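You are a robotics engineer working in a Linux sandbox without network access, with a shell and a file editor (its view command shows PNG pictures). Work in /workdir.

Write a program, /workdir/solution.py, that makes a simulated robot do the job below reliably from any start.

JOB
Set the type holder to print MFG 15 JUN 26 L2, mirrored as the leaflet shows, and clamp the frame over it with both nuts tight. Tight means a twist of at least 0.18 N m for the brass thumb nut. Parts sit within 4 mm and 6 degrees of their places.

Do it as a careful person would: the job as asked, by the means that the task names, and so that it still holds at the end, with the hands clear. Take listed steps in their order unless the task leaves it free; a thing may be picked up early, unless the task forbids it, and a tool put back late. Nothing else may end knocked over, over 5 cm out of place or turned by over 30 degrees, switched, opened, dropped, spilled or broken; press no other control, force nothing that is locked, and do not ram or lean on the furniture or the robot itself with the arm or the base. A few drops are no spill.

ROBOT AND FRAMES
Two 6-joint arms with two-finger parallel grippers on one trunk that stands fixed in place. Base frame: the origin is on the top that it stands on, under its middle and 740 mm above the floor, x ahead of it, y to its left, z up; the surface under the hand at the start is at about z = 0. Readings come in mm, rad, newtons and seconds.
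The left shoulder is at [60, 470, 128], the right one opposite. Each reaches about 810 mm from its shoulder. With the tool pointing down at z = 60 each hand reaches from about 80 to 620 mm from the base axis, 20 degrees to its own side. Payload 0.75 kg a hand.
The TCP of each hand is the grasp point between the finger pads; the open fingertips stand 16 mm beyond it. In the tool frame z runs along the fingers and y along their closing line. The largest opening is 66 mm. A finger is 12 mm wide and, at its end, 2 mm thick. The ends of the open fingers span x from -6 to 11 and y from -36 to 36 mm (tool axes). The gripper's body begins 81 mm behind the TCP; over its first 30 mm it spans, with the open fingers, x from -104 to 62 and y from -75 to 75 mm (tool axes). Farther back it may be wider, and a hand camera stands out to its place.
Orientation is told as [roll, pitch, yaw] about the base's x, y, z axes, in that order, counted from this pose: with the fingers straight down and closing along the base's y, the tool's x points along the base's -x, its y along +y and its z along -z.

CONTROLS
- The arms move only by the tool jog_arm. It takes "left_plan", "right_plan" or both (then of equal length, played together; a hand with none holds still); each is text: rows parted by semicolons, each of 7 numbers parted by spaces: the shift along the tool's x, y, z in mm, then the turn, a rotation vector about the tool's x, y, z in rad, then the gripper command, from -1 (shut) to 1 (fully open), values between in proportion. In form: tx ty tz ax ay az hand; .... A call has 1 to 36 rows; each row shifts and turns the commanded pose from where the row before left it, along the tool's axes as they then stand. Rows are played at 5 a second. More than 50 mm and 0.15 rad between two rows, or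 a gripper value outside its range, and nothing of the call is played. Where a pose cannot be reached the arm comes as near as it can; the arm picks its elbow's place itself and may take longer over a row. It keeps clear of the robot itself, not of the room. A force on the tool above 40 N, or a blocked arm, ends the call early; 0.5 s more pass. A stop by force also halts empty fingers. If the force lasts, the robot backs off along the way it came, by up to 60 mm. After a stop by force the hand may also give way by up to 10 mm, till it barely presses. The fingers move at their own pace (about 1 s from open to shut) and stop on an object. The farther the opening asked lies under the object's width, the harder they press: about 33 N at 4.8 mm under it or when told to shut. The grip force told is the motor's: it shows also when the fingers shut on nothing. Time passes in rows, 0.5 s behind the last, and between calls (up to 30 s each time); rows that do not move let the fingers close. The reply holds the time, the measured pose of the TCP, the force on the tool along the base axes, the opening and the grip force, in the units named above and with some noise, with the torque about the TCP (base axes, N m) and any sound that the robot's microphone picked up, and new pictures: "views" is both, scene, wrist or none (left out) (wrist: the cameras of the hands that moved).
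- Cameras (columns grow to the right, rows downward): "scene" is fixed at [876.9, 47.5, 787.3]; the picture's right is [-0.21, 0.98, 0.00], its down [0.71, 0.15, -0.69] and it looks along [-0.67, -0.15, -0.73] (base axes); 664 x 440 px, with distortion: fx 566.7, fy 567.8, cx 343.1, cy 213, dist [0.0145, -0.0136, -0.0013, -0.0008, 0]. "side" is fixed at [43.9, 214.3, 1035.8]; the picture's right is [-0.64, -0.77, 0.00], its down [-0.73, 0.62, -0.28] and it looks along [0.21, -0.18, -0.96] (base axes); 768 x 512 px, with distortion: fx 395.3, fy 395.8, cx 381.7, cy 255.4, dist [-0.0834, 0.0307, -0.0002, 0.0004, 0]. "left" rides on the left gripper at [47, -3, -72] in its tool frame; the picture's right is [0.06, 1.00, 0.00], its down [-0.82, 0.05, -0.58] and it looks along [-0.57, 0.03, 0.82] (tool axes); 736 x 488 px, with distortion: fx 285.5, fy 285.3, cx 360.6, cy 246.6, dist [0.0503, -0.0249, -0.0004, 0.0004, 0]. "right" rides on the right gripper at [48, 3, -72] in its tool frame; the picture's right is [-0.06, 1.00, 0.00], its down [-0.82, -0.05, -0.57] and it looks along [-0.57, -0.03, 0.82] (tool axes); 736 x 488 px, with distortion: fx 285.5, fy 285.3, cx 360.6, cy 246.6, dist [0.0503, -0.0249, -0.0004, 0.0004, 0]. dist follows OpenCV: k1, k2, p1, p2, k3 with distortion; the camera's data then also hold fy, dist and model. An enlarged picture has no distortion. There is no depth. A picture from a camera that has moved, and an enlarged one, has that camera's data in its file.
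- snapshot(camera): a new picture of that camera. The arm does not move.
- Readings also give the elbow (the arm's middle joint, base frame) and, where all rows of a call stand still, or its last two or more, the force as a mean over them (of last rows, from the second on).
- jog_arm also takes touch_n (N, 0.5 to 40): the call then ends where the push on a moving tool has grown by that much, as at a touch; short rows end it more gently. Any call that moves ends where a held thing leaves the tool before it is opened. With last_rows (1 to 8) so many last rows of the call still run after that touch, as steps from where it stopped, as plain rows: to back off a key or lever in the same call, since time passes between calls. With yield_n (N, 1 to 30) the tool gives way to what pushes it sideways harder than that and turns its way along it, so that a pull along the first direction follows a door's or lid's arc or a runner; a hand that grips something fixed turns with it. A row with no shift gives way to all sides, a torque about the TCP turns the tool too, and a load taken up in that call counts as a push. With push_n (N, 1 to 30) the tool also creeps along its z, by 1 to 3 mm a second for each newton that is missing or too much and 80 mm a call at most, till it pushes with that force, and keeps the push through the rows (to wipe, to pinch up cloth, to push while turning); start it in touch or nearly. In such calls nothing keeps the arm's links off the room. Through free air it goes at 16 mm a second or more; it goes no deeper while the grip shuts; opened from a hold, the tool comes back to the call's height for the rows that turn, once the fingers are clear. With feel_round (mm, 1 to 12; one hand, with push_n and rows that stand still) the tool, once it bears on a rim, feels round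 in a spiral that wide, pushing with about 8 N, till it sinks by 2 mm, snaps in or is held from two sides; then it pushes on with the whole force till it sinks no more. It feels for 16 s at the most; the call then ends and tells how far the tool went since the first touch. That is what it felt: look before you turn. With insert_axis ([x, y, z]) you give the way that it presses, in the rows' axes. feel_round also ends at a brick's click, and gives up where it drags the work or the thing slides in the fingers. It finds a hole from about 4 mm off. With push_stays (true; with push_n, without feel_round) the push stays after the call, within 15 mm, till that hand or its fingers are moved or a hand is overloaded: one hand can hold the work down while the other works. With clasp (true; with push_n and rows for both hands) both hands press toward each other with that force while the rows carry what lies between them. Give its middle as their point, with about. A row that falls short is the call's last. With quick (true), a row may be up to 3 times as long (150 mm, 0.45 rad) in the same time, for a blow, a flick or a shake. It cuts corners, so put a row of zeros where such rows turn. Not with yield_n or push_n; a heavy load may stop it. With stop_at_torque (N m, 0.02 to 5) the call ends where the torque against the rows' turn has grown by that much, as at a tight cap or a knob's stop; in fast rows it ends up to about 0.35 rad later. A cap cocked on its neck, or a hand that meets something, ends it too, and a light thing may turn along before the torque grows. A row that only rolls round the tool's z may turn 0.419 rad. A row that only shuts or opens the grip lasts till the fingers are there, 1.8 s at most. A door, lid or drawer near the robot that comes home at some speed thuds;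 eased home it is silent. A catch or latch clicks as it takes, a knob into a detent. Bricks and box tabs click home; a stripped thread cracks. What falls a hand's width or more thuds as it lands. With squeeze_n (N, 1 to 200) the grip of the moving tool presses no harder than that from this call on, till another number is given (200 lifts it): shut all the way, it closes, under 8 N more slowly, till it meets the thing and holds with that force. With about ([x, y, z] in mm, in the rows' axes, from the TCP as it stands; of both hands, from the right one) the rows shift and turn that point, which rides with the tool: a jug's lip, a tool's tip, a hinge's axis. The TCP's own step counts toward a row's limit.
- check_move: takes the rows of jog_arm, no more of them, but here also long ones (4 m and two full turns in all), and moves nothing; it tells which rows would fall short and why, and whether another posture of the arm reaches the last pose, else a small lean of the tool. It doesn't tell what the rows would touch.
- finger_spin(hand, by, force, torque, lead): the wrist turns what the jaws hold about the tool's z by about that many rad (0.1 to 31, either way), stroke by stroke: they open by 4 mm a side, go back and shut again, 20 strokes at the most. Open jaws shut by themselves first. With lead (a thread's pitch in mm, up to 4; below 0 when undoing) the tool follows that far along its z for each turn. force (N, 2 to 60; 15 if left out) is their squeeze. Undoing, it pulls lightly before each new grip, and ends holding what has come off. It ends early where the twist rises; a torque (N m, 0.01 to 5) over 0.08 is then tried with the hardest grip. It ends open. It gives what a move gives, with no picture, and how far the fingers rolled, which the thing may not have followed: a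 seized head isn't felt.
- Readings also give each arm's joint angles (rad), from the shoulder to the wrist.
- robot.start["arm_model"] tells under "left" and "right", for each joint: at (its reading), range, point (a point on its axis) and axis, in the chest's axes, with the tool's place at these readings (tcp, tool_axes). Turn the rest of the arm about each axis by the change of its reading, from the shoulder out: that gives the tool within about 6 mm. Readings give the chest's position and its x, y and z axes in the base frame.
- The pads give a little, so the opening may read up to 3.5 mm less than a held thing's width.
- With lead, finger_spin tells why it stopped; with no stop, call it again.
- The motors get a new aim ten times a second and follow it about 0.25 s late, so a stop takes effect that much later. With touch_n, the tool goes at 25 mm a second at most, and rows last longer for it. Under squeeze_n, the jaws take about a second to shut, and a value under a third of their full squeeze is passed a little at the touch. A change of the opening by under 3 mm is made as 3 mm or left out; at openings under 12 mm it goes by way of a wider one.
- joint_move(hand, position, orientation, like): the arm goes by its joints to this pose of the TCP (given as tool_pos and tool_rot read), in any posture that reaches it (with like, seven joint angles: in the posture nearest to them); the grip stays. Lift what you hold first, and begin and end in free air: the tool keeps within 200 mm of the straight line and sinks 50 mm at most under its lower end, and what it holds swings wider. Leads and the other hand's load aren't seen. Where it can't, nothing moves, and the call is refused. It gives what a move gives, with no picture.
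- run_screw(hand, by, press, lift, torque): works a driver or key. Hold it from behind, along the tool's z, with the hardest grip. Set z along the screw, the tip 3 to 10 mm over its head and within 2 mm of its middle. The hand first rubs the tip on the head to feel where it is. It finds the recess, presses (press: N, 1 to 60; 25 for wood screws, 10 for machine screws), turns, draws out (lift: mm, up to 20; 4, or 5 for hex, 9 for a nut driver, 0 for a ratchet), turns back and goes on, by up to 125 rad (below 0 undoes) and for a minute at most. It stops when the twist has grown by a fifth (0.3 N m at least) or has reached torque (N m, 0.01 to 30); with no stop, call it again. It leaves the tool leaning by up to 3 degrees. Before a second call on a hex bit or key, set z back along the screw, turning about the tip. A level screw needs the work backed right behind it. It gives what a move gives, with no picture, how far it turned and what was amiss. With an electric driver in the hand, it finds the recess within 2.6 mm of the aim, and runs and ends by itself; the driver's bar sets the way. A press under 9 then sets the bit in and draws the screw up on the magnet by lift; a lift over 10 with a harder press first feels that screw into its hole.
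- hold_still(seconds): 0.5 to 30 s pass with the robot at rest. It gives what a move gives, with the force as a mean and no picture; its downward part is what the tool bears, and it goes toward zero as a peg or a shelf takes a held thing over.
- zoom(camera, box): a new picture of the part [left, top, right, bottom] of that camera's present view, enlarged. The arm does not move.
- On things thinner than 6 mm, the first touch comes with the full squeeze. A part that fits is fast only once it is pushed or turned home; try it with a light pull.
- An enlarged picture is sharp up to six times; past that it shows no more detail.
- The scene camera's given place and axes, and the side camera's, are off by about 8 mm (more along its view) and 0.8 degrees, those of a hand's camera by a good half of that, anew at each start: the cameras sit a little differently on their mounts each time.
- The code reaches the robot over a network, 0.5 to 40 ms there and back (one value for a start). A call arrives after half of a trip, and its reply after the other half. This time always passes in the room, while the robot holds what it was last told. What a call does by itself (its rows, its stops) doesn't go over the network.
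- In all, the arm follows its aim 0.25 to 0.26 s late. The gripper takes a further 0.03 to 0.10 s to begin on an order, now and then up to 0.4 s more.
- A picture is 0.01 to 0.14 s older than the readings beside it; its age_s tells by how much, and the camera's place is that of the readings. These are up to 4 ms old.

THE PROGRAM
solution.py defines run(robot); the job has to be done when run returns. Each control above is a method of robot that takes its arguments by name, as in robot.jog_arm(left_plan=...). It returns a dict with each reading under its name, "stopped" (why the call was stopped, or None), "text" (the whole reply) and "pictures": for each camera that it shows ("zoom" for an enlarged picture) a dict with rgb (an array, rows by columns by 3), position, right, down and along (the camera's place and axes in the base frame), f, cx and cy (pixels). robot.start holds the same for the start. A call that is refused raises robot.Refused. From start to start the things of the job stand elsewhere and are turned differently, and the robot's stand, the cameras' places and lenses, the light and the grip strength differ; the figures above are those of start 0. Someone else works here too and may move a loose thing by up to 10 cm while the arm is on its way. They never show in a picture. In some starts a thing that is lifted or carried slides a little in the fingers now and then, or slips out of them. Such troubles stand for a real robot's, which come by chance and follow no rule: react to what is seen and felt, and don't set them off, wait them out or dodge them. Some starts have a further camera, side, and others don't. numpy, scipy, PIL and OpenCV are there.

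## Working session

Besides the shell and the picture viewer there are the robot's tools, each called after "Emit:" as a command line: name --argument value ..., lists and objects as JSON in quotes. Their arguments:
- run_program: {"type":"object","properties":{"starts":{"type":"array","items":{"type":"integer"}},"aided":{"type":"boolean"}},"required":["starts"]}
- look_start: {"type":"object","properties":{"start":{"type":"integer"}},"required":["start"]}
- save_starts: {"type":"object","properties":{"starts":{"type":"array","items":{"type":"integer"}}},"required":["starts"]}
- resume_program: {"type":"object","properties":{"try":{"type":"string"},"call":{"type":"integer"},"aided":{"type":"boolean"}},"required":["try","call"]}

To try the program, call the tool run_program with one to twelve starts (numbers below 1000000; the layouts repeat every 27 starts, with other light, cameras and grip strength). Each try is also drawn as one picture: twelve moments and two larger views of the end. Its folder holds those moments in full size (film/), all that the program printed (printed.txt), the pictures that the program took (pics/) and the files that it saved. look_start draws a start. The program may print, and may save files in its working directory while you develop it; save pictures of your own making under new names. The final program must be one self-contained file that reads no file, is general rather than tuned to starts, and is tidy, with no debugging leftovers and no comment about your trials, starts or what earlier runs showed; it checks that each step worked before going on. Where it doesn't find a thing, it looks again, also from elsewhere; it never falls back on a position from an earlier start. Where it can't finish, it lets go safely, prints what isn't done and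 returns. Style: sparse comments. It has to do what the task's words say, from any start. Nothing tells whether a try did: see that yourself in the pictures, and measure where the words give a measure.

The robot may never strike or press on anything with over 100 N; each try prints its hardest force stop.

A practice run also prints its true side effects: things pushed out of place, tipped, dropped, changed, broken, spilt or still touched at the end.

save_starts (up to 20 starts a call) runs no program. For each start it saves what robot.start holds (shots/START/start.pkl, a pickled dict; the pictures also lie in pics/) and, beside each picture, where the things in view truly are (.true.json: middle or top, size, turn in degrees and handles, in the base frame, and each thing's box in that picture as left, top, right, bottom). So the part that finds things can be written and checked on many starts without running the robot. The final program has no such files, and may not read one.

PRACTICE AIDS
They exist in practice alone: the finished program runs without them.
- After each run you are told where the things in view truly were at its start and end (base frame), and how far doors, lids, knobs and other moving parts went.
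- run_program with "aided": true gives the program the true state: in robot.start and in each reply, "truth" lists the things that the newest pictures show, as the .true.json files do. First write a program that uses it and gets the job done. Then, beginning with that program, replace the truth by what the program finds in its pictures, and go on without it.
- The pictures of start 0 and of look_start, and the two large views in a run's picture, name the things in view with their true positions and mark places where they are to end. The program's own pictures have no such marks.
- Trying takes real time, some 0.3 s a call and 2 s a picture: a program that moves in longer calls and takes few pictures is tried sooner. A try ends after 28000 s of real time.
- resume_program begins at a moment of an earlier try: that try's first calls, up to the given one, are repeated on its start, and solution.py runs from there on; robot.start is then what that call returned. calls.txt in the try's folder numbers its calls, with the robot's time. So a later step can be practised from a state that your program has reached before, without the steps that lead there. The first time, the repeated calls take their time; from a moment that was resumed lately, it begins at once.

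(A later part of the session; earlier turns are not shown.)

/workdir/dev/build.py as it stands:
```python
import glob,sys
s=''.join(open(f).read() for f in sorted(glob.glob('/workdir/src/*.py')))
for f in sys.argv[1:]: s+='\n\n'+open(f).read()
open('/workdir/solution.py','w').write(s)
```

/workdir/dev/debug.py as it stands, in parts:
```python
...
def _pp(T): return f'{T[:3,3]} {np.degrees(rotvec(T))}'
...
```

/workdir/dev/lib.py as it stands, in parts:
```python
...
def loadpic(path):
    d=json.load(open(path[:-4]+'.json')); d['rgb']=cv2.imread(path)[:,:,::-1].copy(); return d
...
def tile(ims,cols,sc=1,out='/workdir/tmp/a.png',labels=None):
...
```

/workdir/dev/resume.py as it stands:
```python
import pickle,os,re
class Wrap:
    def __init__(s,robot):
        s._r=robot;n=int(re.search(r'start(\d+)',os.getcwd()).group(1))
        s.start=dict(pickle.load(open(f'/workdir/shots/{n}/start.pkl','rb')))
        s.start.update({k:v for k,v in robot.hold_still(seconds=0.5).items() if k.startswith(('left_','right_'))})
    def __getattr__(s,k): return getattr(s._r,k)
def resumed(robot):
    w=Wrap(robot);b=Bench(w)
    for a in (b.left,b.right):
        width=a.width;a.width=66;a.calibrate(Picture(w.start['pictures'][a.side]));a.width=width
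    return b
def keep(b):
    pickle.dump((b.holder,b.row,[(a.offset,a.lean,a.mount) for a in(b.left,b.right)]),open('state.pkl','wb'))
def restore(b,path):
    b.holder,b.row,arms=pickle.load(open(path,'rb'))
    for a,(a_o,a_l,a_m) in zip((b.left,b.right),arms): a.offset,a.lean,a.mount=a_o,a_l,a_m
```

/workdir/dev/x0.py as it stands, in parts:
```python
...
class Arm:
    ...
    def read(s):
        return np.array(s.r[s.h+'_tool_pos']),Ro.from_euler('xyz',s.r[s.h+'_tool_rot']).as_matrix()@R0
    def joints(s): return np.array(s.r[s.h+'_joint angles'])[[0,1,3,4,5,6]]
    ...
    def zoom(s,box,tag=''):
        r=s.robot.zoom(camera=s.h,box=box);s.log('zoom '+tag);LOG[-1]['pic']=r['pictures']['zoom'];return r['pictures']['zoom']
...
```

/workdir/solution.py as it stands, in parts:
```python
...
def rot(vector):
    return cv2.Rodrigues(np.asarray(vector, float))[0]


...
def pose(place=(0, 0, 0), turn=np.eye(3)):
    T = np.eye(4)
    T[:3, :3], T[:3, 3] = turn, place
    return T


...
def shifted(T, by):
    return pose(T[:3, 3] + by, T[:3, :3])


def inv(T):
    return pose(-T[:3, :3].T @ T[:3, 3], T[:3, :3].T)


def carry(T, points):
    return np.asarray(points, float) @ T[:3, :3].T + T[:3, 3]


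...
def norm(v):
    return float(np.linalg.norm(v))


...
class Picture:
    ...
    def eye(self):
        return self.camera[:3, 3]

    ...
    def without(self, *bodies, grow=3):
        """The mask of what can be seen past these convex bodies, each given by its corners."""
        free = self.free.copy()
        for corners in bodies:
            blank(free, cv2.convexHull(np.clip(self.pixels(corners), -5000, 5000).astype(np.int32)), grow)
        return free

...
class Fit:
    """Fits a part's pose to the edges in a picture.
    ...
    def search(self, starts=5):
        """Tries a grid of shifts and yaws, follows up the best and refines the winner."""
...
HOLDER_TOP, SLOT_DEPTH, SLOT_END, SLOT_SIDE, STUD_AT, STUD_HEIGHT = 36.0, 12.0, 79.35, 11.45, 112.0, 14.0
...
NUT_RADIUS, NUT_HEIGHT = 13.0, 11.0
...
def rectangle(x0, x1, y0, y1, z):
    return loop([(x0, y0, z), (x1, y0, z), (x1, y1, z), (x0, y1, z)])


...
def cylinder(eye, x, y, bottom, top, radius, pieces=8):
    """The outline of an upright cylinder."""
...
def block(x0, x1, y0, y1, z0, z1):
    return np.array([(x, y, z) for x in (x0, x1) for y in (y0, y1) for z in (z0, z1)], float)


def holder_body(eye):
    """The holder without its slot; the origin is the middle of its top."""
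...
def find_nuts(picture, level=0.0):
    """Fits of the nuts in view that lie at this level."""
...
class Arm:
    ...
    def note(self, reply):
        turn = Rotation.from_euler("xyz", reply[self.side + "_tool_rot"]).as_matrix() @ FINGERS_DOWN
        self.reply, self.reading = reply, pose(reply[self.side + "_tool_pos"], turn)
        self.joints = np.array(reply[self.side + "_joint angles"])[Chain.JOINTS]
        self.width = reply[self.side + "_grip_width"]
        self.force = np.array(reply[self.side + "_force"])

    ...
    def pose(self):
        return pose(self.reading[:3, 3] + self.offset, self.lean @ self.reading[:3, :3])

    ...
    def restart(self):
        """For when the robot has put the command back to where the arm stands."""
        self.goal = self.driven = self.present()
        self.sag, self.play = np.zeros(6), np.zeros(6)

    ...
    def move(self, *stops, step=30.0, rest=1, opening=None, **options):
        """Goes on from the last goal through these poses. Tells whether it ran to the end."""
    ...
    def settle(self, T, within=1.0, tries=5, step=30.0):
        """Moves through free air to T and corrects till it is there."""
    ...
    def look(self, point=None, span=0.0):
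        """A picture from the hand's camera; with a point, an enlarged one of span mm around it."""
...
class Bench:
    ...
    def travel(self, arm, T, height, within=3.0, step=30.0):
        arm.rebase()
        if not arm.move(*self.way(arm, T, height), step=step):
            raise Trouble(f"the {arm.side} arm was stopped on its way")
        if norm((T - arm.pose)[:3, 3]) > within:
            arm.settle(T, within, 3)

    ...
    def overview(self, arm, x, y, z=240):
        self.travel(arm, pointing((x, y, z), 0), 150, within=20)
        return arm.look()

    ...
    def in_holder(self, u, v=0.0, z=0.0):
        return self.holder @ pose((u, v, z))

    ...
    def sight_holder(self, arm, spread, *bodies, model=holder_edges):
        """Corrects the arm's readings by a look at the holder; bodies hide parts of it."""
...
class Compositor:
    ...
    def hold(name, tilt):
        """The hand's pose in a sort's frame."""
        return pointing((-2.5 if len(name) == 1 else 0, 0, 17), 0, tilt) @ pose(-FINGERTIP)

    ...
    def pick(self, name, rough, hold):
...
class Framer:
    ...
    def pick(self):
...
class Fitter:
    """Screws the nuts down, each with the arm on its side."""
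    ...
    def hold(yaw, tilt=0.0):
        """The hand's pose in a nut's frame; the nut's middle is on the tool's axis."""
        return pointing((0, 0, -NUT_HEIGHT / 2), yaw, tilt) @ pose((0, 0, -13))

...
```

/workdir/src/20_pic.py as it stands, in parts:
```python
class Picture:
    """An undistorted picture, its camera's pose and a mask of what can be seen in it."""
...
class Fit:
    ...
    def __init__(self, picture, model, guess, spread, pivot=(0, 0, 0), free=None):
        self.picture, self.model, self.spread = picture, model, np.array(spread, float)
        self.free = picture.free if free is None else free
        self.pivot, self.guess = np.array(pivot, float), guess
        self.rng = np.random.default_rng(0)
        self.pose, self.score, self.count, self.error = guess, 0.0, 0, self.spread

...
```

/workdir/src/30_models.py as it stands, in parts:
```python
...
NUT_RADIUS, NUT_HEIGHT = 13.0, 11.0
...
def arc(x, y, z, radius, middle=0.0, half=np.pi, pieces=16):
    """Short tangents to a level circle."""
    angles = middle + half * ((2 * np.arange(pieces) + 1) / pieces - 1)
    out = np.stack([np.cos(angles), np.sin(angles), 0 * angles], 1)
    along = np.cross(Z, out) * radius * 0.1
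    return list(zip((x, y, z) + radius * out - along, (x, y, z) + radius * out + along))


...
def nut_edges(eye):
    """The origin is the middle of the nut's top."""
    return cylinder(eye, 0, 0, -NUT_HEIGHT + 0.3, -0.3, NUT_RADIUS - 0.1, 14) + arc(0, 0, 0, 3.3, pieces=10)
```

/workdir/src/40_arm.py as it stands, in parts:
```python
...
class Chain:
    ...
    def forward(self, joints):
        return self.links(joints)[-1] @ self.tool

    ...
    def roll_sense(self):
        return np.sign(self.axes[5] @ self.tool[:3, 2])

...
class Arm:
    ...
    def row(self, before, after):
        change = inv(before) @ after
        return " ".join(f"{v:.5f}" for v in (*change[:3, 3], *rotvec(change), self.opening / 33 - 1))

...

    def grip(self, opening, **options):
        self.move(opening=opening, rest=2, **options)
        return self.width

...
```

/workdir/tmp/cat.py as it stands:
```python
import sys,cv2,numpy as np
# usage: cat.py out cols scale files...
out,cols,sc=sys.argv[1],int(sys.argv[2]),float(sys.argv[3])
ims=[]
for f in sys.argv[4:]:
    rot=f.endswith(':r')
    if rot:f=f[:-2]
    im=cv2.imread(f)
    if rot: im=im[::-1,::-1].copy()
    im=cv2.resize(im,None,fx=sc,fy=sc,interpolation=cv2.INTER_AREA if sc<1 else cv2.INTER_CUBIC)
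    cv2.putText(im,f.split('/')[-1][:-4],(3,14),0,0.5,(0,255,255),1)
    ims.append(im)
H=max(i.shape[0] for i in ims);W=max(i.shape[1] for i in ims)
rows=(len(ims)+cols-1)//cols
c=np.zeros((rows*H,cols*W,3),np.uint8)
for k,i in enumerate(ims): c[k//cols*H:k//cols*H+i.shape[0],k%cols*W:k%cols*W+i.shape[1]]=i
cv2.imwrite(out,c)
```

View /workdir/tmp/a.png

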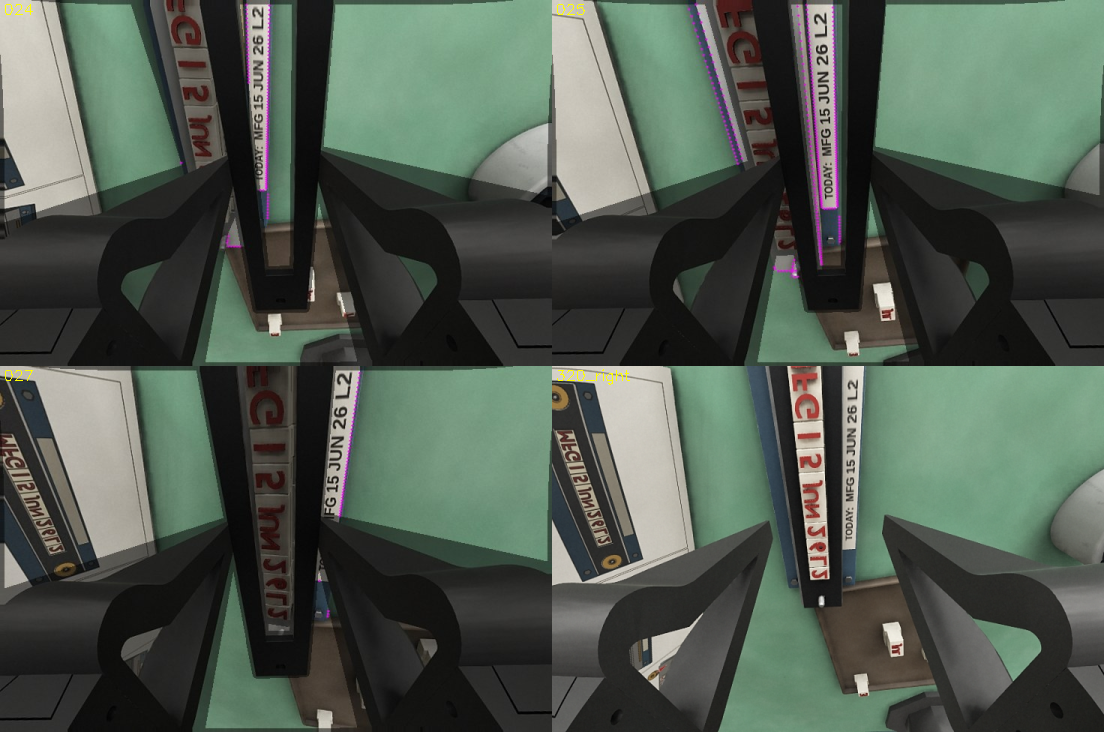

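```bash
cd /workdir && tail -1 runs/015_start0/calls.txt && cat > dev/e7.py <<'E'
def txt(r): return [l for l in r['text'].split('\n') if not l.startswith(('left_','right_','chest','left joints','right joints'))]
def framed_edges(eye):
    e=[(np.array(a)+Z*5,np.array(b)+Z*5) for a,b in rectangle(-126,126,-20,20,0)]
    e+=holder_body(eye)[4:]
    for x in(-STUD_AT,STUD_AT): e+=cylinder(eye,x,0,5,STUD_HEIGHT-0.2,2.9,3)
    return e
def stud_edges(eye): return cylinder(eye,0,0,-9,-0.2,2.9,8)
def run(robot):
    b=resumed(robot);restore(b,'/workdir/runs/015_start0/state.pkl');a=b.right;f=Fitter(b)
    nuts=find_nuts(b.overview(a,240,-320));print([n.pose[:3,3] for n in nuts])
    T=pose(max(nuts,key=lambda n:n.pose[0,3]).pose[:3,3]);hold=f.hold(np.pi/2)
    held=f.pick(a,T,hold);print('held',_pp(held))
    def at(du,dv,h): return b.in_holder(STUD_AT+du,dv,STUD_HEIGHT+NUT_HEIGHT+h)@pose(-held[:3,3]@hold[:3,:3].T)@pose(turn=hold[:3,:3])
    nutb=lambda:carry(a.pose@held,block(-13,13,-13,13,-11,0))
    b.travel(a,at(15,0,50),110,8)
    b.sight_holder(a,5,nutb(),model=framed_edges)
    a.settle(at(15,0,25),2,2,step=10)
    b.sight_holder(a,2,nutb(),model=framed_edges)
    S=b.in_holder(STUD_AT,0,STUD_HEIGHT);p=a.look(S[:3,3],60);fit=Fit(p,stud_edges,S,[2,2,0.5,1e-3,1e-3,1e-4],free=p.without(nutb())).search()
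    a.settle(at(0,0,12),1.5,3,step=8)
    p=a.look(S[:3,3],60);fit=Fit(p,stud_edges,S,[2,2,0.5,1e-3,1e-3,1e-4],free=p.without(nutb())).search()
    a.settle(at(0,0,4),1.0,4,step=5)
    p=a.look(S[:3,3],60)
    def where(): return carry(inv(S)@a.pose@held,(0,0,-11))
    print(where());a.move(at(0,0,-4),step=2);print(where());a.look(S[:3,3],60);keep(b)
    r=robot.jog_arm(right_plan='0 0 0 0 0 0 -1;'*4+'0 0 0 0 0 0 -1',push_n=4,feel_round=4,views='none');a.note(r);print(txt(r),where());a.look(S[:3,3],60)
    for k in range(3):
        r=robot.finger_spin(hand='right',by=8,force=15,lead=1.0,torque=0.3);a.note(r);print(txt(r),where(),a.joints,a.width);a.look(S[:3,3],60)
E
python3 dev/build.py dev/resume.py dev/e7.py dev/debug.py && python3 -m py_compile solution.py
```

```text
283 340.2 s snapshot
```

Emit:
resume_program --try "015_start0" --call 283

```text
start 0: the program crashed; ended at 365 s after 19 calls; force stops 0; side effects: wj type nut2 is still touched; picture: runs/016_start0/film.png
truly, at the start (base frame, mm): mfg type middle [237.0, 238.0, 19.0], turned -81.0 degrees; figure one type middle [135.0, 163.0, 19.0], turned -81.0 degrees; figure five type middle [200.0, 114.0, 19.0], turned -81.0 degrees; june type middle [173.0, 286.0, 19.0], turned -81.0 degrees; figure two type middle [117.0, 278.0, 19.0], turned -81.0 degrees; figure six type middle [255.0, 123.0, 19.0], turned -81.0 degrees; letter l type middle [182.0, 229.0, 19.0], turned -81.0 degrees; figure two type middle [246.0, 180.0, 19.0], turned -81.0 degrees; clamp frame middle [365.0, -340.0, 17.0], turned -101.0 degrees; brass thumb nut middle [166.0, -306.0, 6.0], turned 48.0 degrees; brass thumb nut middle [260.0, -358.0, 6.0], turned 91.0 degrees; leaflet middle [524.0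, 52.0, 133.0], turned -105.0 degrees; july type middle [191.0, 172.0, 19.0], turned -81.0 degrees; type case middle [186.0, 200.0, 6.0], turned -81.0 degrees; exp type middle [144.0, 106.0, 19.0], turned -81.0 degrees; figure three type middle [228.0, 295.0, 19.0], turned -81.0 degrees
truly, at the end (base frame, mm): mfg type middle [285.0, -111.0, 39.0], turned -90.0 degrees; figure one type middle [285.0, -86.0, 39.0], turned -90.0 degrees; figure five type middle [285.0, -72.0, 39.0], turned -90.0 degrees; june type middle [285.0, -47.0, 39.0], turned -90.0 degrees; figure two type middle [285.0, 20.0, 39.0], turned -90.0 degrees; figure six type middle [285.0, -8.0, 39.0], turned -90.0 degrees; letter l type middle [285.0, 6.0, 39.0], turned -90.0 degrees; figure two type middle [285.0, -22.0, 39.0], turned -90.0 degrees; clamp frame middle [284.0, -51.0, 39.0], turned -90.0 degrees; brass thumb nut middle [166.0, -306.0, 6.0], turned 48.0 degrees; brass thumb nut middle [282.0, -176.0, 81.0], turned 4.0 degrees; frame rest middle [365.0, -340.0, 7.0], turned -101.0 degrees; figure three type middle [228.0, 295.0, 19.0], turned -81.0 degrees; figure seven type middle [126.0, 220.0, 19.0], turned -81.0 degrees; type case middle [186.0, 200.0, 6.0], turned -81.0 degrees; july type middle [191.0, 172.0, 19.0], turned -81.0 degrees
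[array([ 266.2, -346.8,    9.5]), array([ 171.5, -295.7,    9. ])]
held [-0.1  0.   7.7] [ 127.3 -127.    -0.3]
Traceback (most recent call last):
  File "solution.py", line 1395, in run
    try:_run(robot)
        ~~~~^^^^^^^
  File "solution.py", line 1345, in run
    S=b.in_holder(STUD_AT,0,STUD_HEIGHT);p=a.look(S[:3,3],60);fit=Fit(p,stud_edges,S,[2,2,0.5,1e-3,1e-3,1e-4],free=p.without(nutb())).search()
                                                                  ~~~~~~~~~~~~~~~~~~~~~~~~~~~~~~~~~~~~~~~~~~~~~~~~~~~~~~~~~~~~~~~~~~~~~~~~~~^^
  File "solution.py", line 1384, in _search
    log(f"   fit{_n[0]} {w} s{self.score:.2f} n{self.count} d{self.change[:3]}{np.degrees(self.change[3:])} e{self.error[:3]}",'H:'+_pp(inv(_B[0].holder)@self.pose) if _B and _B[0].holder is not None and 'sight' not in w else '')
                                                              ^^^^^^^^^^^
AttributeError: 'Fit' object has no attribute 'change'
```

```bash
cd /workdir/runs/016_start0 && cut -c1-170 log.txt; ls ov | tail -7 | tr '\n' ' '; python3 ../../tmp/cat.py ../../tmp/a.png 3 0.6 $(ls ov/* | tail -6)
```

```text
346 r travel<overview at[ 238.3 -321.8  243.1] miss[-1.7 -1.8  3.1][ 2.2 -0.4  0.2] F[5.2 4.6 3.9] w54.2 
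   fit7 find_nuts<run s0.82 n33 d[-0.8 -1.4 -1.5][-0. -0. -0.] e[0.9 0.4 3.3] H:[298.9 -25.5 -26.5] [-0.  -0.  89.7]
   fit8 find_nuts<run s0.90 n36 d[-1.3 -1.2 -2. ][ 0.  0. -0.] e[0.3 0.3 3.3] H:[ 247.4 -120.   -27. ] [ 0.   0.  89.7]
350 r travel<pick at[ 265.  -341.1   82.1] miss[-1.3  5.6  0.1][-0.2  0.5  0.5] F[0.5 1.  3.7] w44.2 
   fit9 find_nuts<pick s0.35 n9 d[ 5.6 -3.9  3.4][-0. -0. -0.] e[1.7 1.1 2.9] H:[289.7  79.7 -21.6] [ 0.  -0.  89.7]
   fit10 find_nuts<pick s0.76 n53 d[-1.1 -0.6 -3.7][ 0.1 -0.   0. ] e[0.1 0.2 0.6] H:[303.2 -27.8 -28.7] [ 0.1  0.  89.7]
352 r settle<pick at[ 263.1 -348.8   38.8] miss[-0.9  2.3  0. ][ 0.4 -0.2  0.7] F[0.8 2.1 4.2] w44.2 
   fit11 pick<run s0.60 n82 d[-0.6 -0.3  0.4][-0. -0. -0.] e[0.  0.1 0.2] H:[303.6 -28.4 -28.4] [ 0.  -0.1 89.7]
353 r settle<take at[ 263.1 -349.3   24.4] miss[-0.2  2.1  0.2][ 0.3 -0.  -0.1] F[0.4 0.6 3.3] w44.2 
354 r settle<take at[ 263.7 -351.3   22.9] miss[ 0.4  0.1 -1.3][ 0.2  0.2 -0.1] F[-1.2  1.6  2. ] w44.2 
355 r settle<take at[ 263.4 -351.1   16.4] miss[0.1 0.3 1.2][ 0.3 -0.1  0.1] F[1.9 0.2 4.5] w44.2 
356 r take<pick at[ 263.5 -351.2   15.6] miss[0.2 0.2 0.4][-0.2 -0.2  0.1] F[ 0.8 -0.2  4.4] w24.8 
358 r take<pick at[ 261.9 -351.8   28.6] miss[-1.4 -0.4 -0.6][-0.1  0.   0.1] F[-0.2 -0.3 -6.9] w24.8 
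   fit12 check_held<pick s0.61 n55 d[-0.   0.4  1. ][-0.1 -0.1 -0. ] e[0.1 0.1 0.2] H:[303.9 -29.9 -15.2] [-0.4 -0.3 89.7]
362 r travel<run at[ 294.7 -179.   121.9] miss[ 3.8 -4.2  3.1][-0.9 -1.2 -0.9] F[-5.  -7.2 -2.6] w24.5 
   fit13 sight_holder<run s0.95 n344 d[-1.7 -4.5 -1.9][ 1.6  0.6 -0.1] e[0.3 0.3 0.5] 
364 r settle<run at[ 292.9 -174.    96.1] miss[2.  0.8 2.3][-0.  -0.1 -0. ] F[1.9 1.1 3.9] w24.5 
365 r settle<run at[ 290.9 -174.1   93.2] miss[ 0.   0.7 -0.6][ 0.  -0.1  0.1] F[ 5.3  5.4 -0.9] w24.5 
   fit14 sight_holder<run s0.92 n275 d[-0.7  1.   0.3][-0.1 -0.2 -0.1] e[0.3 0.3 0.7] 
009.jpg 010.jpg 011.jpg 012.jpg 013.jpg 014.jpg 015.jpg 
```

View /workdir/tmp/a.png

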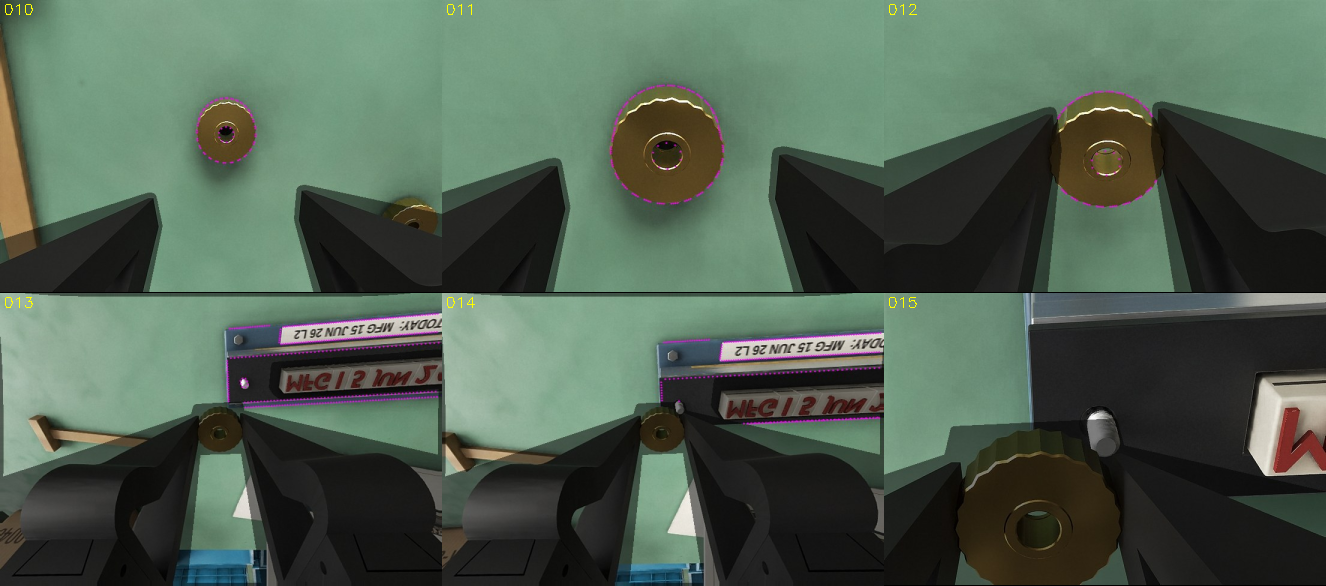

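```bash
cd /workdir && ls runs/016_start0/pics/*zoom.png && cat > dev/n1.py <<'E'
exec(open('/workdir/dev/lib.py').read())
fs=sorted(glob.glob('/workdir/runs/016_start0/pics/*zoom.png'))
ims=[]
for f in (fs[1],fs[2]):
    p=Picture(loadpic(f))
    im=p.rgb[:,:,::-1]
    ims.append(cv2.convertScaleAbs(im[120:360,250:490],alpha=1.6))
    print(p.K[0,0],p.K[:2,2],p.camera[:3,2])
tile(ims,2,2.6)
E
python3 dev/n1.py
```

```text
runs/016_start0/pics/328_zoom.png
runs/016_start0/pics/330_zoom.png
runs/016_start0/pics/337_zoom.png
runs/016_start0/pics/343_zoom.png
848.7 [361.  398.9] [ 0.04  0.58 -0.82]
723.7 [356.1 298.2] [ 0.04  0.57 -0.82]
```

View /workdir/tmp/a.png

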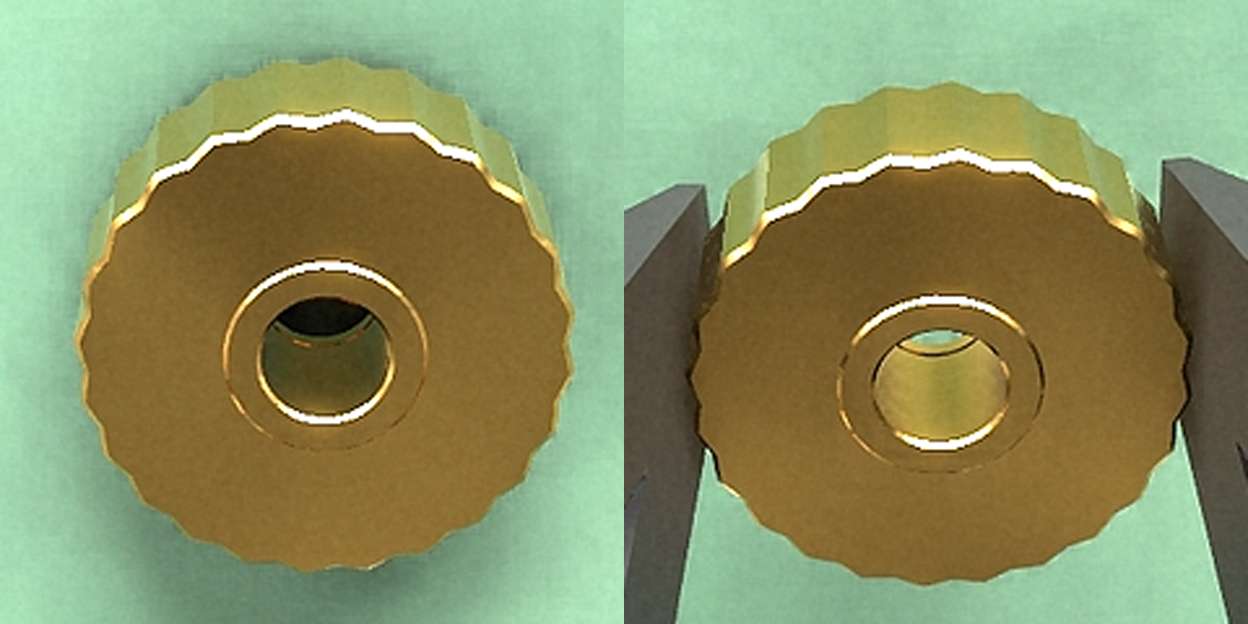

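```bash
cd /workdir && python3 - <<'E'
s=open('src/30_models.py').read()
s=s.replace("cylinder(eye, 0, 0, -NUT_HEIGHT + 0.3, -0.3, NUT_RADIUS - 0.1, 14) + arc(0, 0, 0, 3.3, pieces=10)",
"(cylinder(eye, 0, 0, -NUT_HEIGHT + 0.3, -0.4, NUT_RADIUS - 0.25, 14) + arc(0, 0, 0, 3.3, pieces=10))")
open('src/30_models.py','w').write(s)
s=open('src/20_pic.py').read()
s=s.replace("self.pose, self.score, self.count, self.error = guess, 0.0, 0, self.spread","self.pose, self.change, self.error, self.score, self.count = guess, np.zeros(6), self.spread, 0.0, 0")
open('src/20_pic.py','w').write(s)
s=open('dev/e7.py').read()
s=s.replace("hold=f.hold(np.pi/2)","hold=f.hold(np.pi/2);h2=f.hold(np.pi)")
s=s.replace("@pose(-held[:3,3]@hold[:3,:3].T)@pose(turn=hold[:3,:3])","@pose(turn=h2[:3,:3])@pose(-held[:3,3])")
s=s.replace("at(15,0,50)","at(-10,0,50)").replace("at(15,0,25)","at(-20,0,16)").replace("a.settle(at(0,0,12),1.5,3,step=8)\n    p=a.look(S[:3,3],60);fit=Fit(p,stud_edges,S,[2,2,0.5,1e-3,1e-3,1e-4],free=p.without(nutb())).search()","a.settle(at(0,0,12),1.5,3,step=8)")
s=s.replace("nutb=lambda:carry(a.pose@held,block(-13,13,-13,13,-11,0))","nutb=lambda:carry(a.pose@held,[p for z in(0,-11) for p,_ in arc(0,0,z,13)])")
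open('dev/e7.py','w').write(s)
E
python3 dev/build.py dev/resume.py dev/e7.py dev/debug.py && python3 -m py_compile solution.py
```

```text
(no output)
```

Emit:
resume_program --try "015_start0" --call 283

```text
start 0: the program ran to its end; ended at 438 s after 34 calls; force stops 0; side effects: wj type frame is still touched; picture: runs/017_start0/film.png
truly, at the start (base frame, mm): mfg type middle [237.0, 238.0, 19.0], turned -81.0 degrees; figure one type middle [135.0, 163.0, 19.0], turned -81.0 degrees; figure five type middle [200.0, 114.0, 19.0], turned -81.0 degrees; june type middle [173.0, 286.0, 19.0], turned -81.0 degrees; figure two type middle [117.0, 278.0, 19.0], turned -81.0 degrees; figure six type middle [255.0, 123.0, 19.0], turned -81.0 degrees; letter l type middle [182.0, 229.0, 19.0], turned -81.0 degrees; figure two type middle [246.0, 180.0, 19.0], turned -81.0 degrees; clamp frame middle [365.0, -340.0, 17.0], turned -101.0 degrees; brass thumb nut middle [166.0, -306.0, 6.0], turned 48.0 degrees; brass thumb nut middle [260.0, -358.0, 6.0], turned 91.0 degrees; leaflet middle [524.0, 52.0, 133.0], turned -105.0 degrees; july type middle [191.0, 172.0, 19.0], turned -81.0 degrees; type case middle [186.0, 200.0, 6.0], turned -81.0 degrees; exp type middle [144.0, 106.0, 19.0], turned -81.0 degrees; figure three type middle [228.0, 295.0, 19.0], turned -81.0 degrees
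truly, at the end (base frame, mm): mfg type middle [285.0, -111.0, 39.0], turned -90.0 degrees; figure one type middle [285.0, -86.0, 39.0], turned -90.0 degrees; figure five type middle [285.0, -72.0, 39.0], turned -90.0 degrees; june type middle [285.0, -47.0, 39.0], turned -90.0 degrees; figure two type middle [285.0, 20.0, 39.0], turned -90.0 degrees; figure six type middle [285.0, -8.0, 39.0], turned -90.0 degrees; letter l type middle [285.0, 6.0, 39.0], turned -90.0 degrees; figure two type middle [285.0, -22.0, 39.0], turned -90.0 degrees; clamp frame middle [286.0, -51.0, 39.0], turned -90.0 degrees; brass thumb nut middle [166.0, -306.0, 6.0], turned 48.0 degrees; brass thumb nut middle [285.0, -162.0, 52.0], turned -91.0 degrees; frame rest middle [365.0, -340.0, 7.0], turned -101.0 degrees; figure three type middle [228.0, 295.0, 19.0], turned -81.0 degrees; figure seven type middle [126.0, 220.0, 19.0], turned -81.0 degrees; type case middle [186.0, 200.0, 6.0], turned -81.0 degrees; july type middle [191.0, 172.0, 19.0], turned -81.0 degrees
[array([ 265.9, -346.9,    9.5]), array([ 171.8, -295.8,    8.9])]
held [1.5 0.2 6.9] [ 126.9 -127.4   -1.1]
[ 0.7 -0.4  3.2]
[-0.6  0.6 -1.4]
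['clock: 387.7', 'the right tool went since the first touch: [0.2, 0.4, -1.3]'] [-0.5  0.3 -2.6]
['clock: 434.3', 'fingers rolled: 3.142', 'strokes: 2', 'stopped: the grip shut on nothing'] [ -4.7   1.4 -13. ] [0.9 0.2 1.9 0.  1.1 3. ] 52.5
['clock: 436.4', 'fingers rolled: 0.0', 'strokes: 0', 'stopped: the jaws are shut, and hold nothing'] [ -4.7   1.4 -13. ] [0.9 0.2 1.9 0.  1.1 3. ] 52.5
['clock: 438.4', 'fingers rolled: 0.0', 'strokes: 0', 'stopped: the jaws are shut, and hold nothing'] [ -4.1   1.5 -13.3] [0.9 0.2 1.9 0.  1.1 3. ] 51.5
```

```bash
cd /workdir/runs/017_start0 && cut -c1-170 log.txt | tail -16; tail -12 calls.txt | cut -c1-100; python3 ../../tmp/cat.py ../../tmp/a.png 3 0.6 $(ls pics/*zoom.png | tail -7 | head -5) ov/015.jpg
```

```text
354 r settle<take at[ 263.4 -350.4   26.5] miss[-0.1  1.5  1.1][ 0.3 -0.1 -0.1] F[ 1.6 -0.2  3. ] w44.2 
355 r settle<take at[ 263.2 -351.8   24.8] miss[-0.3  0.1 -0.6][-0.3 -0.1  0.2] F[ 0.5 -0.1  3.1] w44.2 
356 r settle<take at[ 262.9 -351.1   16.9] miss[-0.6  0.8  0.5][-0.   0.2 -0.2] F[1.4 1.2 3.1] w44.2 
357 r take<pick at[ 263.  -351.    16.1] miss[-0.5  0.9 -0.3][ 0.3  0.1 -0.1] F[2.1 1.6 1.8] w24.5 
358 r take<pick at[ 261.3 -353.1   29.1] miss[-2.2 -1.2 -1.3][ 0.1  0.5 -0.4] F[-1.7  0.2 -6.4] w24.5 
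   fit12 check_held<pick s0.65 n57 d[-0.2 -0.7  1.1][-0.7 -0.2 -0. ] e[0.1 0.1 0.2] H:[306.7 -30.7 -13.9] [-0.6 -0.3 89.6]
362 r travel<run at[ 294.5 -149.7  122.5] miss[ 3.5 -1.5  4.5][-0.7 -1.3 -1. ] F[-3.9 -7.4 -2.9] w24.5 
   fit13 sight_holder<run s0.92 n187 d[ 0.9 -4.3 -3.1][1.6 1.  0. ] e[0.2 0.4 0.7] 
364 r settle<run at[ 291.9 -136.1   85.2] miss[1.  2.2 1.3][-0.1 -0.6  0.1] F[0.6 0.4 3.2] w24.5 
365 r settle<run at[ 290.9 -139.7   82.5] miss[ 0.  -1.4 -1.4][-0.1  0.2  0.1] F[ 4.7  8.7 -1.6] w24.5 
   fit14 sight_holder<run s0.83 n195 d[-1.4  1.5 -0.1][-0.1 -0.1 -0.2] e[0.1 0.2 0.4] 
   fit15 run<run s0.65 n17 d[-0.5  0.4  0. ][ 0. -0. -0.] e[0.2 0.  0.5] H:[111.5   0.4  14. ] [ 0. -0. -0.]
367 r settle<run at[ 290.4 -157.7   80.2] miss[-0.6  0.5  0.3][ 0.1 -0.2 -0.2] F[ 5.4  8.4 -1.5] w24.5 
368 r settle<run at[ 291.2 -157.3   73.5] miss[0.2 0.9 1.6][ 0.2 -0.1  0. ] F[-0.1  1.6  3.4] w24.5 
369 r settle<run at[ 290.7 -158.2   71.5] miss[-0.3  0.  -0.4][ 0.2 -0.1  0. ] F[0.8 2.3 3.2] w24.5 
371 r run<run at[ 291.5 -157.6   66.5] miss[0.5 0.6 2.6][ 0.2 -0.1  0. ] F[-1.6 -1.8  7.4] w24.5 
306 368.8 s jog_arm
307 368.8 s zoom
308 370.9 s jog_arm
309 371.0 s zoom
310 387.7 s jog_arm
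311 387.7 s zoom
312 434.3 s finger_spin
313 434.3 s zoom
314 436.4 s finger_spin
315 436.4 s zoom
316 438.4 s finger_spin
317 438.4 s zoom
```

View /workdir/tmp/a.png

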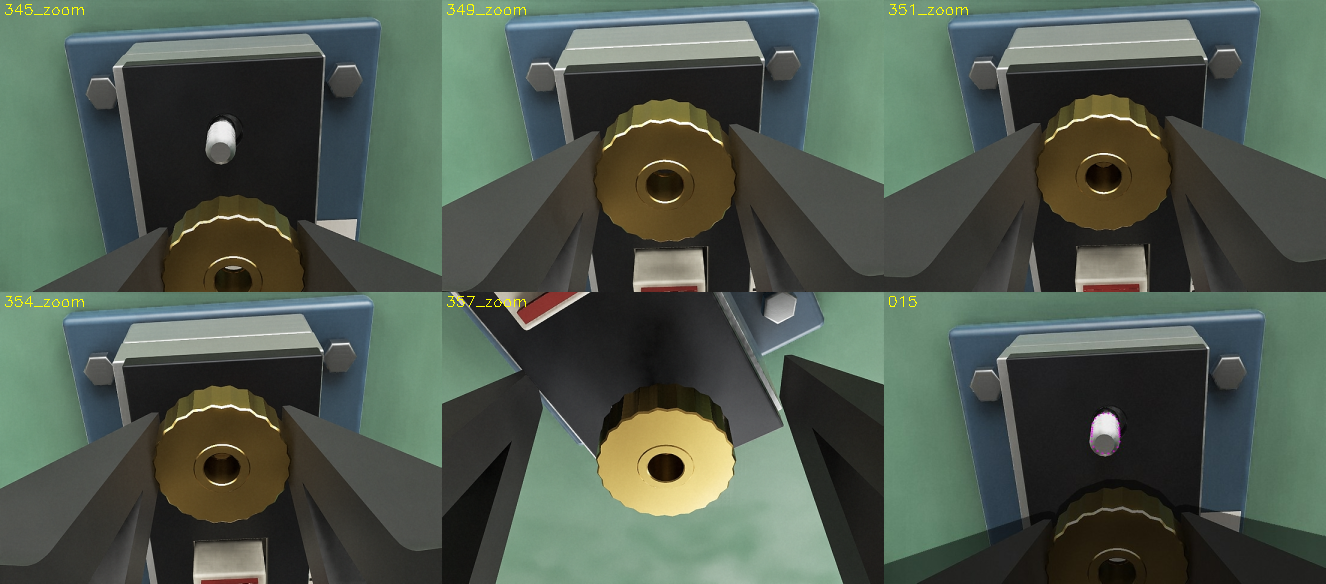

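```bash
cd /workdir && python3 - <<'E'
s=open('dev/e7.py').read()
s=s[:s.index("    print(where());a.move(at(0,0,-4)")]+'''    print(where());a.move(at(0,0,-5),step=2);print(where());keep(b)
    a.move(at(0,0,where()[2]+0.5),step=2);print(where())
    for by in (3,6,12,12,12,12):
        r=robot.finger_spin(hand='right',by=by,force=15,lead=1.0,torque=0.3);a.note(r);print(txt(r),where(),a.joints[5],a.width,r['right_moment'])
        p=a.look(S[:3,3],60);N=S@pose((0,0,6));fit=Fit(p,nut_edges,N,[2,2,4,0.01,0.01,1e-4]).search();print('  top',(inv(S)@fit.pose)[:3,3],fit.score)
        if r['stopped'] or 'stopped' in r['text']: break
'''
open('dev/e7.py','w').write(s)
E
python3 dev/build.py dev/resume.py dev/e7.py dev/debug.py && python3 -m py_compile solution.py
```

```text
(no output)
```

Emit:
resume_program --try "015_start0" --call 283

```text
start 0: the program ran to its end; ended at 524 s after 33 calls; force stops 0; side effects: wj type frame is still touched; picture: runs/018_start0/film.png
truly, at the start (base frame, mm): mfg type middle [237.0, 238.0, 19.0], turned -81.0 degrees; figure one type middle [135.0, 163.0, 19.0], turned -81.0 degrees; figure five type middle [200.0, 114.0, 19.0], turned -81.0 degrees; june type middle [173.0, 286.0, 19.0], turned -81.0 degrees; figure two type middle [117.0, 278.0, 19.0], turned -81.0 degrees; figure six type middle [255.0, 123.0, 19.0], turned -81.0 degrees; letter l type middle [182.0, 229.0, 19.0], turned -81.0 degrees; figure two type middle [246.0, 180.0, 19.0], turned -81.0 degrees; clamp frame middle [365.0, -340.0, 17.0], turned -101.0 degrees; brass thumb nut middle [166.0, -306.0, 6.0], turned 48.0 degrees; brass thumb nut middle [260.0, -358.0, 6.0], turned 91.0 degrees; leaflet middle [524.0,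 52.0, 133.0], turned -105.0 degrees; july type middle [191.0, 172.0, 19.0], turned -81.0 degrees; type case middle [186.0, 200.0, 6.0], turned -81.0 degrees; exp type middle [144.0, 106.0, 19.0], turned -81.0 degrees; figure three type middle [228.0, 295.0, 19.0], turned -81.0 degrees
truly, at the end (base frame, mm): mfg type middle [285.0, -109.0, 39.0], turned -90.0 degrees; figure one type middle [285.0, -84.0, 39.0], turned -90.0 degrees; figure five type middle [285.0, -70.0, 39.0], turned -90.0 degrees; june type middle [285.0, -45.0, 39.0], turned -90.0 degrees; figure two type middle [285.0, 22.0, 39.0], turned -90.0 degrees; figure six type middle [285.0, -6.0, 39.0], turned -90.0 degrees; letter l type middle [285.0, 8.0, 39.0], turned -90.0 degrees; figure two type middle [285.0, -20.0, 39.0], turned -90.0 degrees; clamp frame middle [286.0, -51.0, 39.0], turned -90.0 degrees; brass thumb nut middle [166.0, -306.0, 6.0], turned 48.0 degrees; brass thumb nut middle [285.0, -162.0, 53.0], turned -74.0 degrees; frame rest middle [365.0, -340.0, 7.0], turned -101.0 degrees; figure three type middle [228.0, 295.0, 19.0], turned -81.0 degrees; figure seven type middle [126.0, 220.0, 19.0], turned -81.0 degrees; type case middle [186.0, 200.0, 6.0], turned -81.0 degrees; july type middle [191.0, 172.0, 19.0], turned -81.0 degrees
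[array([ 266. , -347.1,    9.6]), array([ 172. , -295.7,    9.6])]
held [ 0.9 -0.2  6.6] [ 127.1 -127.2   -0.1]
[0.9 0.6 2.8]
[-1.   1.  -1.2]
[-0.6  0.9 -1. ]
['clock: 381.3', 'fingers rolled: 3.002', 'strokes: 2'] [-1.3  1.9 -0.1] 2.407 38.8 [0.05, 0.07, 0.05]
  top [0.8 1.6 8.6] 0.5454545454545454
['clock: 451.2', 'fingers rolled: 0.052', 'strokes: 3'] [-3.6  0.3 -8. ] 2.871 66.0 [0.11, 0.0, 0.02]
  top [0.4 1.8 9.2] 0.5316455696202531
['clock: 524.5', 'fingers rolled: 0.087', 'strokes: 1', 'stopped: the grip shut on nothing'] [ -5.    1.3 -13.7] 3.032 53.5 [0.22, 0.11, 0.2]
  top [0.9 1.3 9.8] 0.5
```

```bash
cd /workdir && python3 - <<'E'
s=open('dev/e7.py').read()
s=s[:s.index("    for by in (3,6,12,12,12,12):")]+'''    G=a.pose;top=8.5;print(a.joints[5])
    for by in (3,6,12,12,12,12):
        r=robot.finger_spin(hand='right',by=by,force=15,lead=1.0,torque=0.3);a.note(r);print(txt(r),where(),a.joints[5],a.width,r['right_moment'])
        a.restart();a.opening=38;a.move(at(0,0,top-11+2),step=20);a.settle(at(0,0,top-11+2),1.2,3,step=5)
        p=a.look(S[:3,3],60);N=S@pose((0,0,6));fit=Fit(p,nut_edges,N,[1,1,4,0.01,0.01,1e-4]).search();print('  top',(inv(S)@fit.pose)[:3,3],fit.score,where())
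        top=(inv(S)@fit.pose)[2,3];a.settle(at(0,0,top-11+1),1.2,3,step=5)
        if r['stopped'] or 'stopped' in r['text']: break
    a.move(shifted(a.pose,Z*60))
'''
open('dev/e7.py','w').write(s)
E
python3 dev/build.py dev/resume.py dev/e7.py dev/debug.py && python3 -m py_compile solution.py
```

```text
(no output)
```

Emit:
resume_program --try "015_start0" --call 283

```text
start 0: the program ran to its end; ended at 743 s after 62 calls; force stops 2, the hardest at 45 N; side effects: none; picture: runs/019_start0/film.png
truly, at the start (base frame, mm): mfg type middle [237.0, 238.0, 19.0], turned -81.0 degrees; figure one type middle [135.0, 163.0, 19.0], turned -81.0 degrees; figure five type middle [200.0, 114.0, 19.0], turned -81.0 degrees; june type middle [173.0, 286.0, 19.0], turned -81.0 degrees; figure two type middle [117.0, 278.0, 19.0], turned -81.0 degrees; figure six type middle [255.0, 123.0, 19.0], turned -81.0 degrees; letter l type middle [182.0, 229.0, 19.0], turned -81.0 degrees; figure two type middle [246.0, 180.0, 19.0], turned -81.0 degrees; clamp frame middle [365.0, -340.0, 17.0], turned -101.0 degrees; brass thumb nut middle [166.0, -306.0, 6.0], turned 48.0 degrees; brass thumb nut middle [260.0, -358.0, 6.0], turned 91.0 degrees; leaflet middle [524.0, 52.0, 133.0], turned -105.0 degrees; july type middle [191.0, 172.0, 19.0], turned -81.0 degrees; type case middle [186.0, 200.0, 6.0], turned -81.0 degrees; exp type middle [144.0, 106.0, 19.0], turned -81.0 degrees; figure three type middle [228.0, 295.0, 19.0], turned -81.0 degrees
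truly, at the end (base frame, mm): mfg type middle [285.0, -109.0, 39.0], turned -90.0 degrees; figure one type middle [285.0, -84.0, 39.0], turned -90.0 degrees; figure five type middle [285.0, -70.0, 39.0], turned -90.0 degrees; june type middle [285.0, -45.0, 39.0], turned -90.0 degrees; figure two type middle [285.0, 22.0, 39.0], turned -90.0 degrees; figure six type middle [285.0, -6.0, 39.0], turned -90.0 degrees; letter l type middle [285.0, 8.0, 39.0], turned -90.0 degrees; figure two type middle [285.0, -20.0, 39.0], turned -90.0 degrees; clamp frame middle [284.0, -49.0, 39.0], turned -90.0 degrees; brass thumb nut middle [166.0, -306.0, 6.0], turned 48.0 degrees; brass thumb nut middle [285.0, -162.0, 49.0], turned 2.0 degrees; figure three type middle [228.0, 295.0, 19.0], turned -81.0 degrees; frame rest middle [365.0, -340.0, 7.0], turned -101.0 degrees; figure seven type middle [126.0, 220.0, 19.0], turned -81.0 degrees; type case middle [186.0, 200.0, 6.0], turned -81.0 degrees; july type middle [191.0, 172.0, 19.0], turned -81.0 degrees
[array([ 266. , -347. ,    9.4]), array([ 171.7, -296.1,    9.6])]
held [ 1.3 -0.1  6.8] [ 127.  -127.2   -0.6]
[ 0.5 -0.2  4.4]
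[-1.   0.9 -1.8]
[-0.6  1.  -1. ]
-0.576
['clock: 380.2', 'fingers rolled: 3.002', 'strokes: 2'] [-1.4  0.9  0.3] 2.417 39.0 [-0.11, 0.02, 0.11]
  top [-1.8  0.8  9.1] 0.512987012987013 [0.7 0.7 0.4]
['clock: 463.4', 'fingers rolled: 3.7', 'strokes: 4'] [ -3.    2.3 -19.2] 3.06 66.0 [-0.11, 0.02, 0.1]
  top [-1.2  0.9  9.7] 0.4794520547945205 [ 1.4 36.3 -0.5]
['clock: 550.9', 'stops so far: 1, the hardest at 45 N', 'fingers rolled: 4.451', 'strokes: 5'] [-4.4  1.2 -7.8] 2.569 66.0 [-0.14, 0.02, -0.04]
  top [-1.5  0.6  7.2] 0.461038961038961 [ 0.8 -1.   0.6]
['clock: 622.6', 'stops so far: 1, the hardest at 45 N', 'fingers rolled: 4.782', 'strokes: 5'] [ -3.5   2.9 -19.1] 3.056 66.0 [-0.12, 0.07, 0.13]
  top [-1.   1.2  7.3] 0.5341614906832298 [ 8.1 36.7 -9.4]
['clock: 731.5', 'stops so far: 2, the hardest at 45 N', 'fingers rolled: 4.084', 'strokes: 6', 'stopped: the grip shut on nothing'] [ -5.9   1.3 -13.3] 3.032 52.2 [-0.15, -0.01, 0.21]
  top [-1.3  0.7  5.6] 0.4866666666666667 [ 0.9 -0.3 -2.5]
```

```bash
cd /workdir && python3 - <<'E'
s=open('src/40_arm.py').read()
s=s.replace('''    def grip(self, opening, **options):
''','''    def roll(self, angle, pace=0.4, **options):
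        """Turns the wrist alone, clockwise as seen from the hand. Tells whether it ran to the end."""
        rows = int(abs(angle) / pace) + 1
        plan = ";".join([self.row(pose(), pose(turn=rot(Z * angle / rows)))] * rows + [self.row(pose(), pose())] * 2)
        self.note(self.robot.jog_arm(**{self.side + "_plan": plan}, views="none", **options))
        change = np.eye(6)[5] * angle * self.chain.roll_sense()
        self.goal, self.driven = self.goal + change, self.driven + change
        if self.reply["stopped"] or "short by" in self.reply["text"]:
            self.restart()
            return False
        return True

    def grip(self, opening, **options):
''')
open('src/40_arm.py','w').write(s)
s=open('dev/e7.py').read()
s=s[:s.index("    a.settle(at(0,0,12),1.5,3,step=8)")]+'''    def where(): return carry(inv(S)@a.pose@held,(0,0,-11))
    def tip(): return carry(inv(S)@a.pose,(0,0,16))
    def rep(w): r=a.reply;print(w,round(r['clock']),txt(r)[1:],tip(),round(a.joints[5],2),a.width,r['right_finger_force'],r['right_moment'])
    a.settle(at(0,0,12),1.5,3,step=8)
    a.settle(at(0,0,4),1.0,4,step=5)
    print(a.chain.roll_sense(),where());a.move(at(0,0,-5),step=2);rep('down')
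    a.roll(-2.0-a.joints[5]);rep('back')
    a.roll(4.6);rep('first')
    a.move(shifted(a.chain.forward(a.goal)@np.eye(4),0*Z) if 0 else shifted(a.pose,Z*8),step=3);rep('pull')
    for k in range(9):
        a.grip(35);a.roll(-2.6-a.joints[5]);rep('open')
        P=a.pose;P=pose(carry(S,(0,0,-4.5))-16*P[:3,2],P[:3,:3])
        if norm((P-a.pose)[:3,3])>1.8: a.settle(P,1.5,2,step=5);rep('set')
        a.grip(0,squeeze_n=15)
        ok=a.roll(5.2,stop_at_torque=0.2);rep('turn')
        if not ok:
            for j in range(4): a.roll(0.1,0.05);rep('more')
            break
    a.grip(35);a.roll(-0.5-a.joints[5]);a.move(shifted(a.pose,Z*30))
    p=a.look(S[:3,3],60);N=S@pose((0,0,2));fit=Fit(p,nut_edges,N,[1,1,4,0.01,0.01,1e-4]).search();print('  top',(inv(S)@fit.pose)[:3,3],fit.score)
'''
open('dev/e7.py','w').write(s)
E
python3 dev/build.py dev/resume.py dev/e7.py dev/debug.py && python3 -m py_compile solution.py
```

```text
(no output)
```

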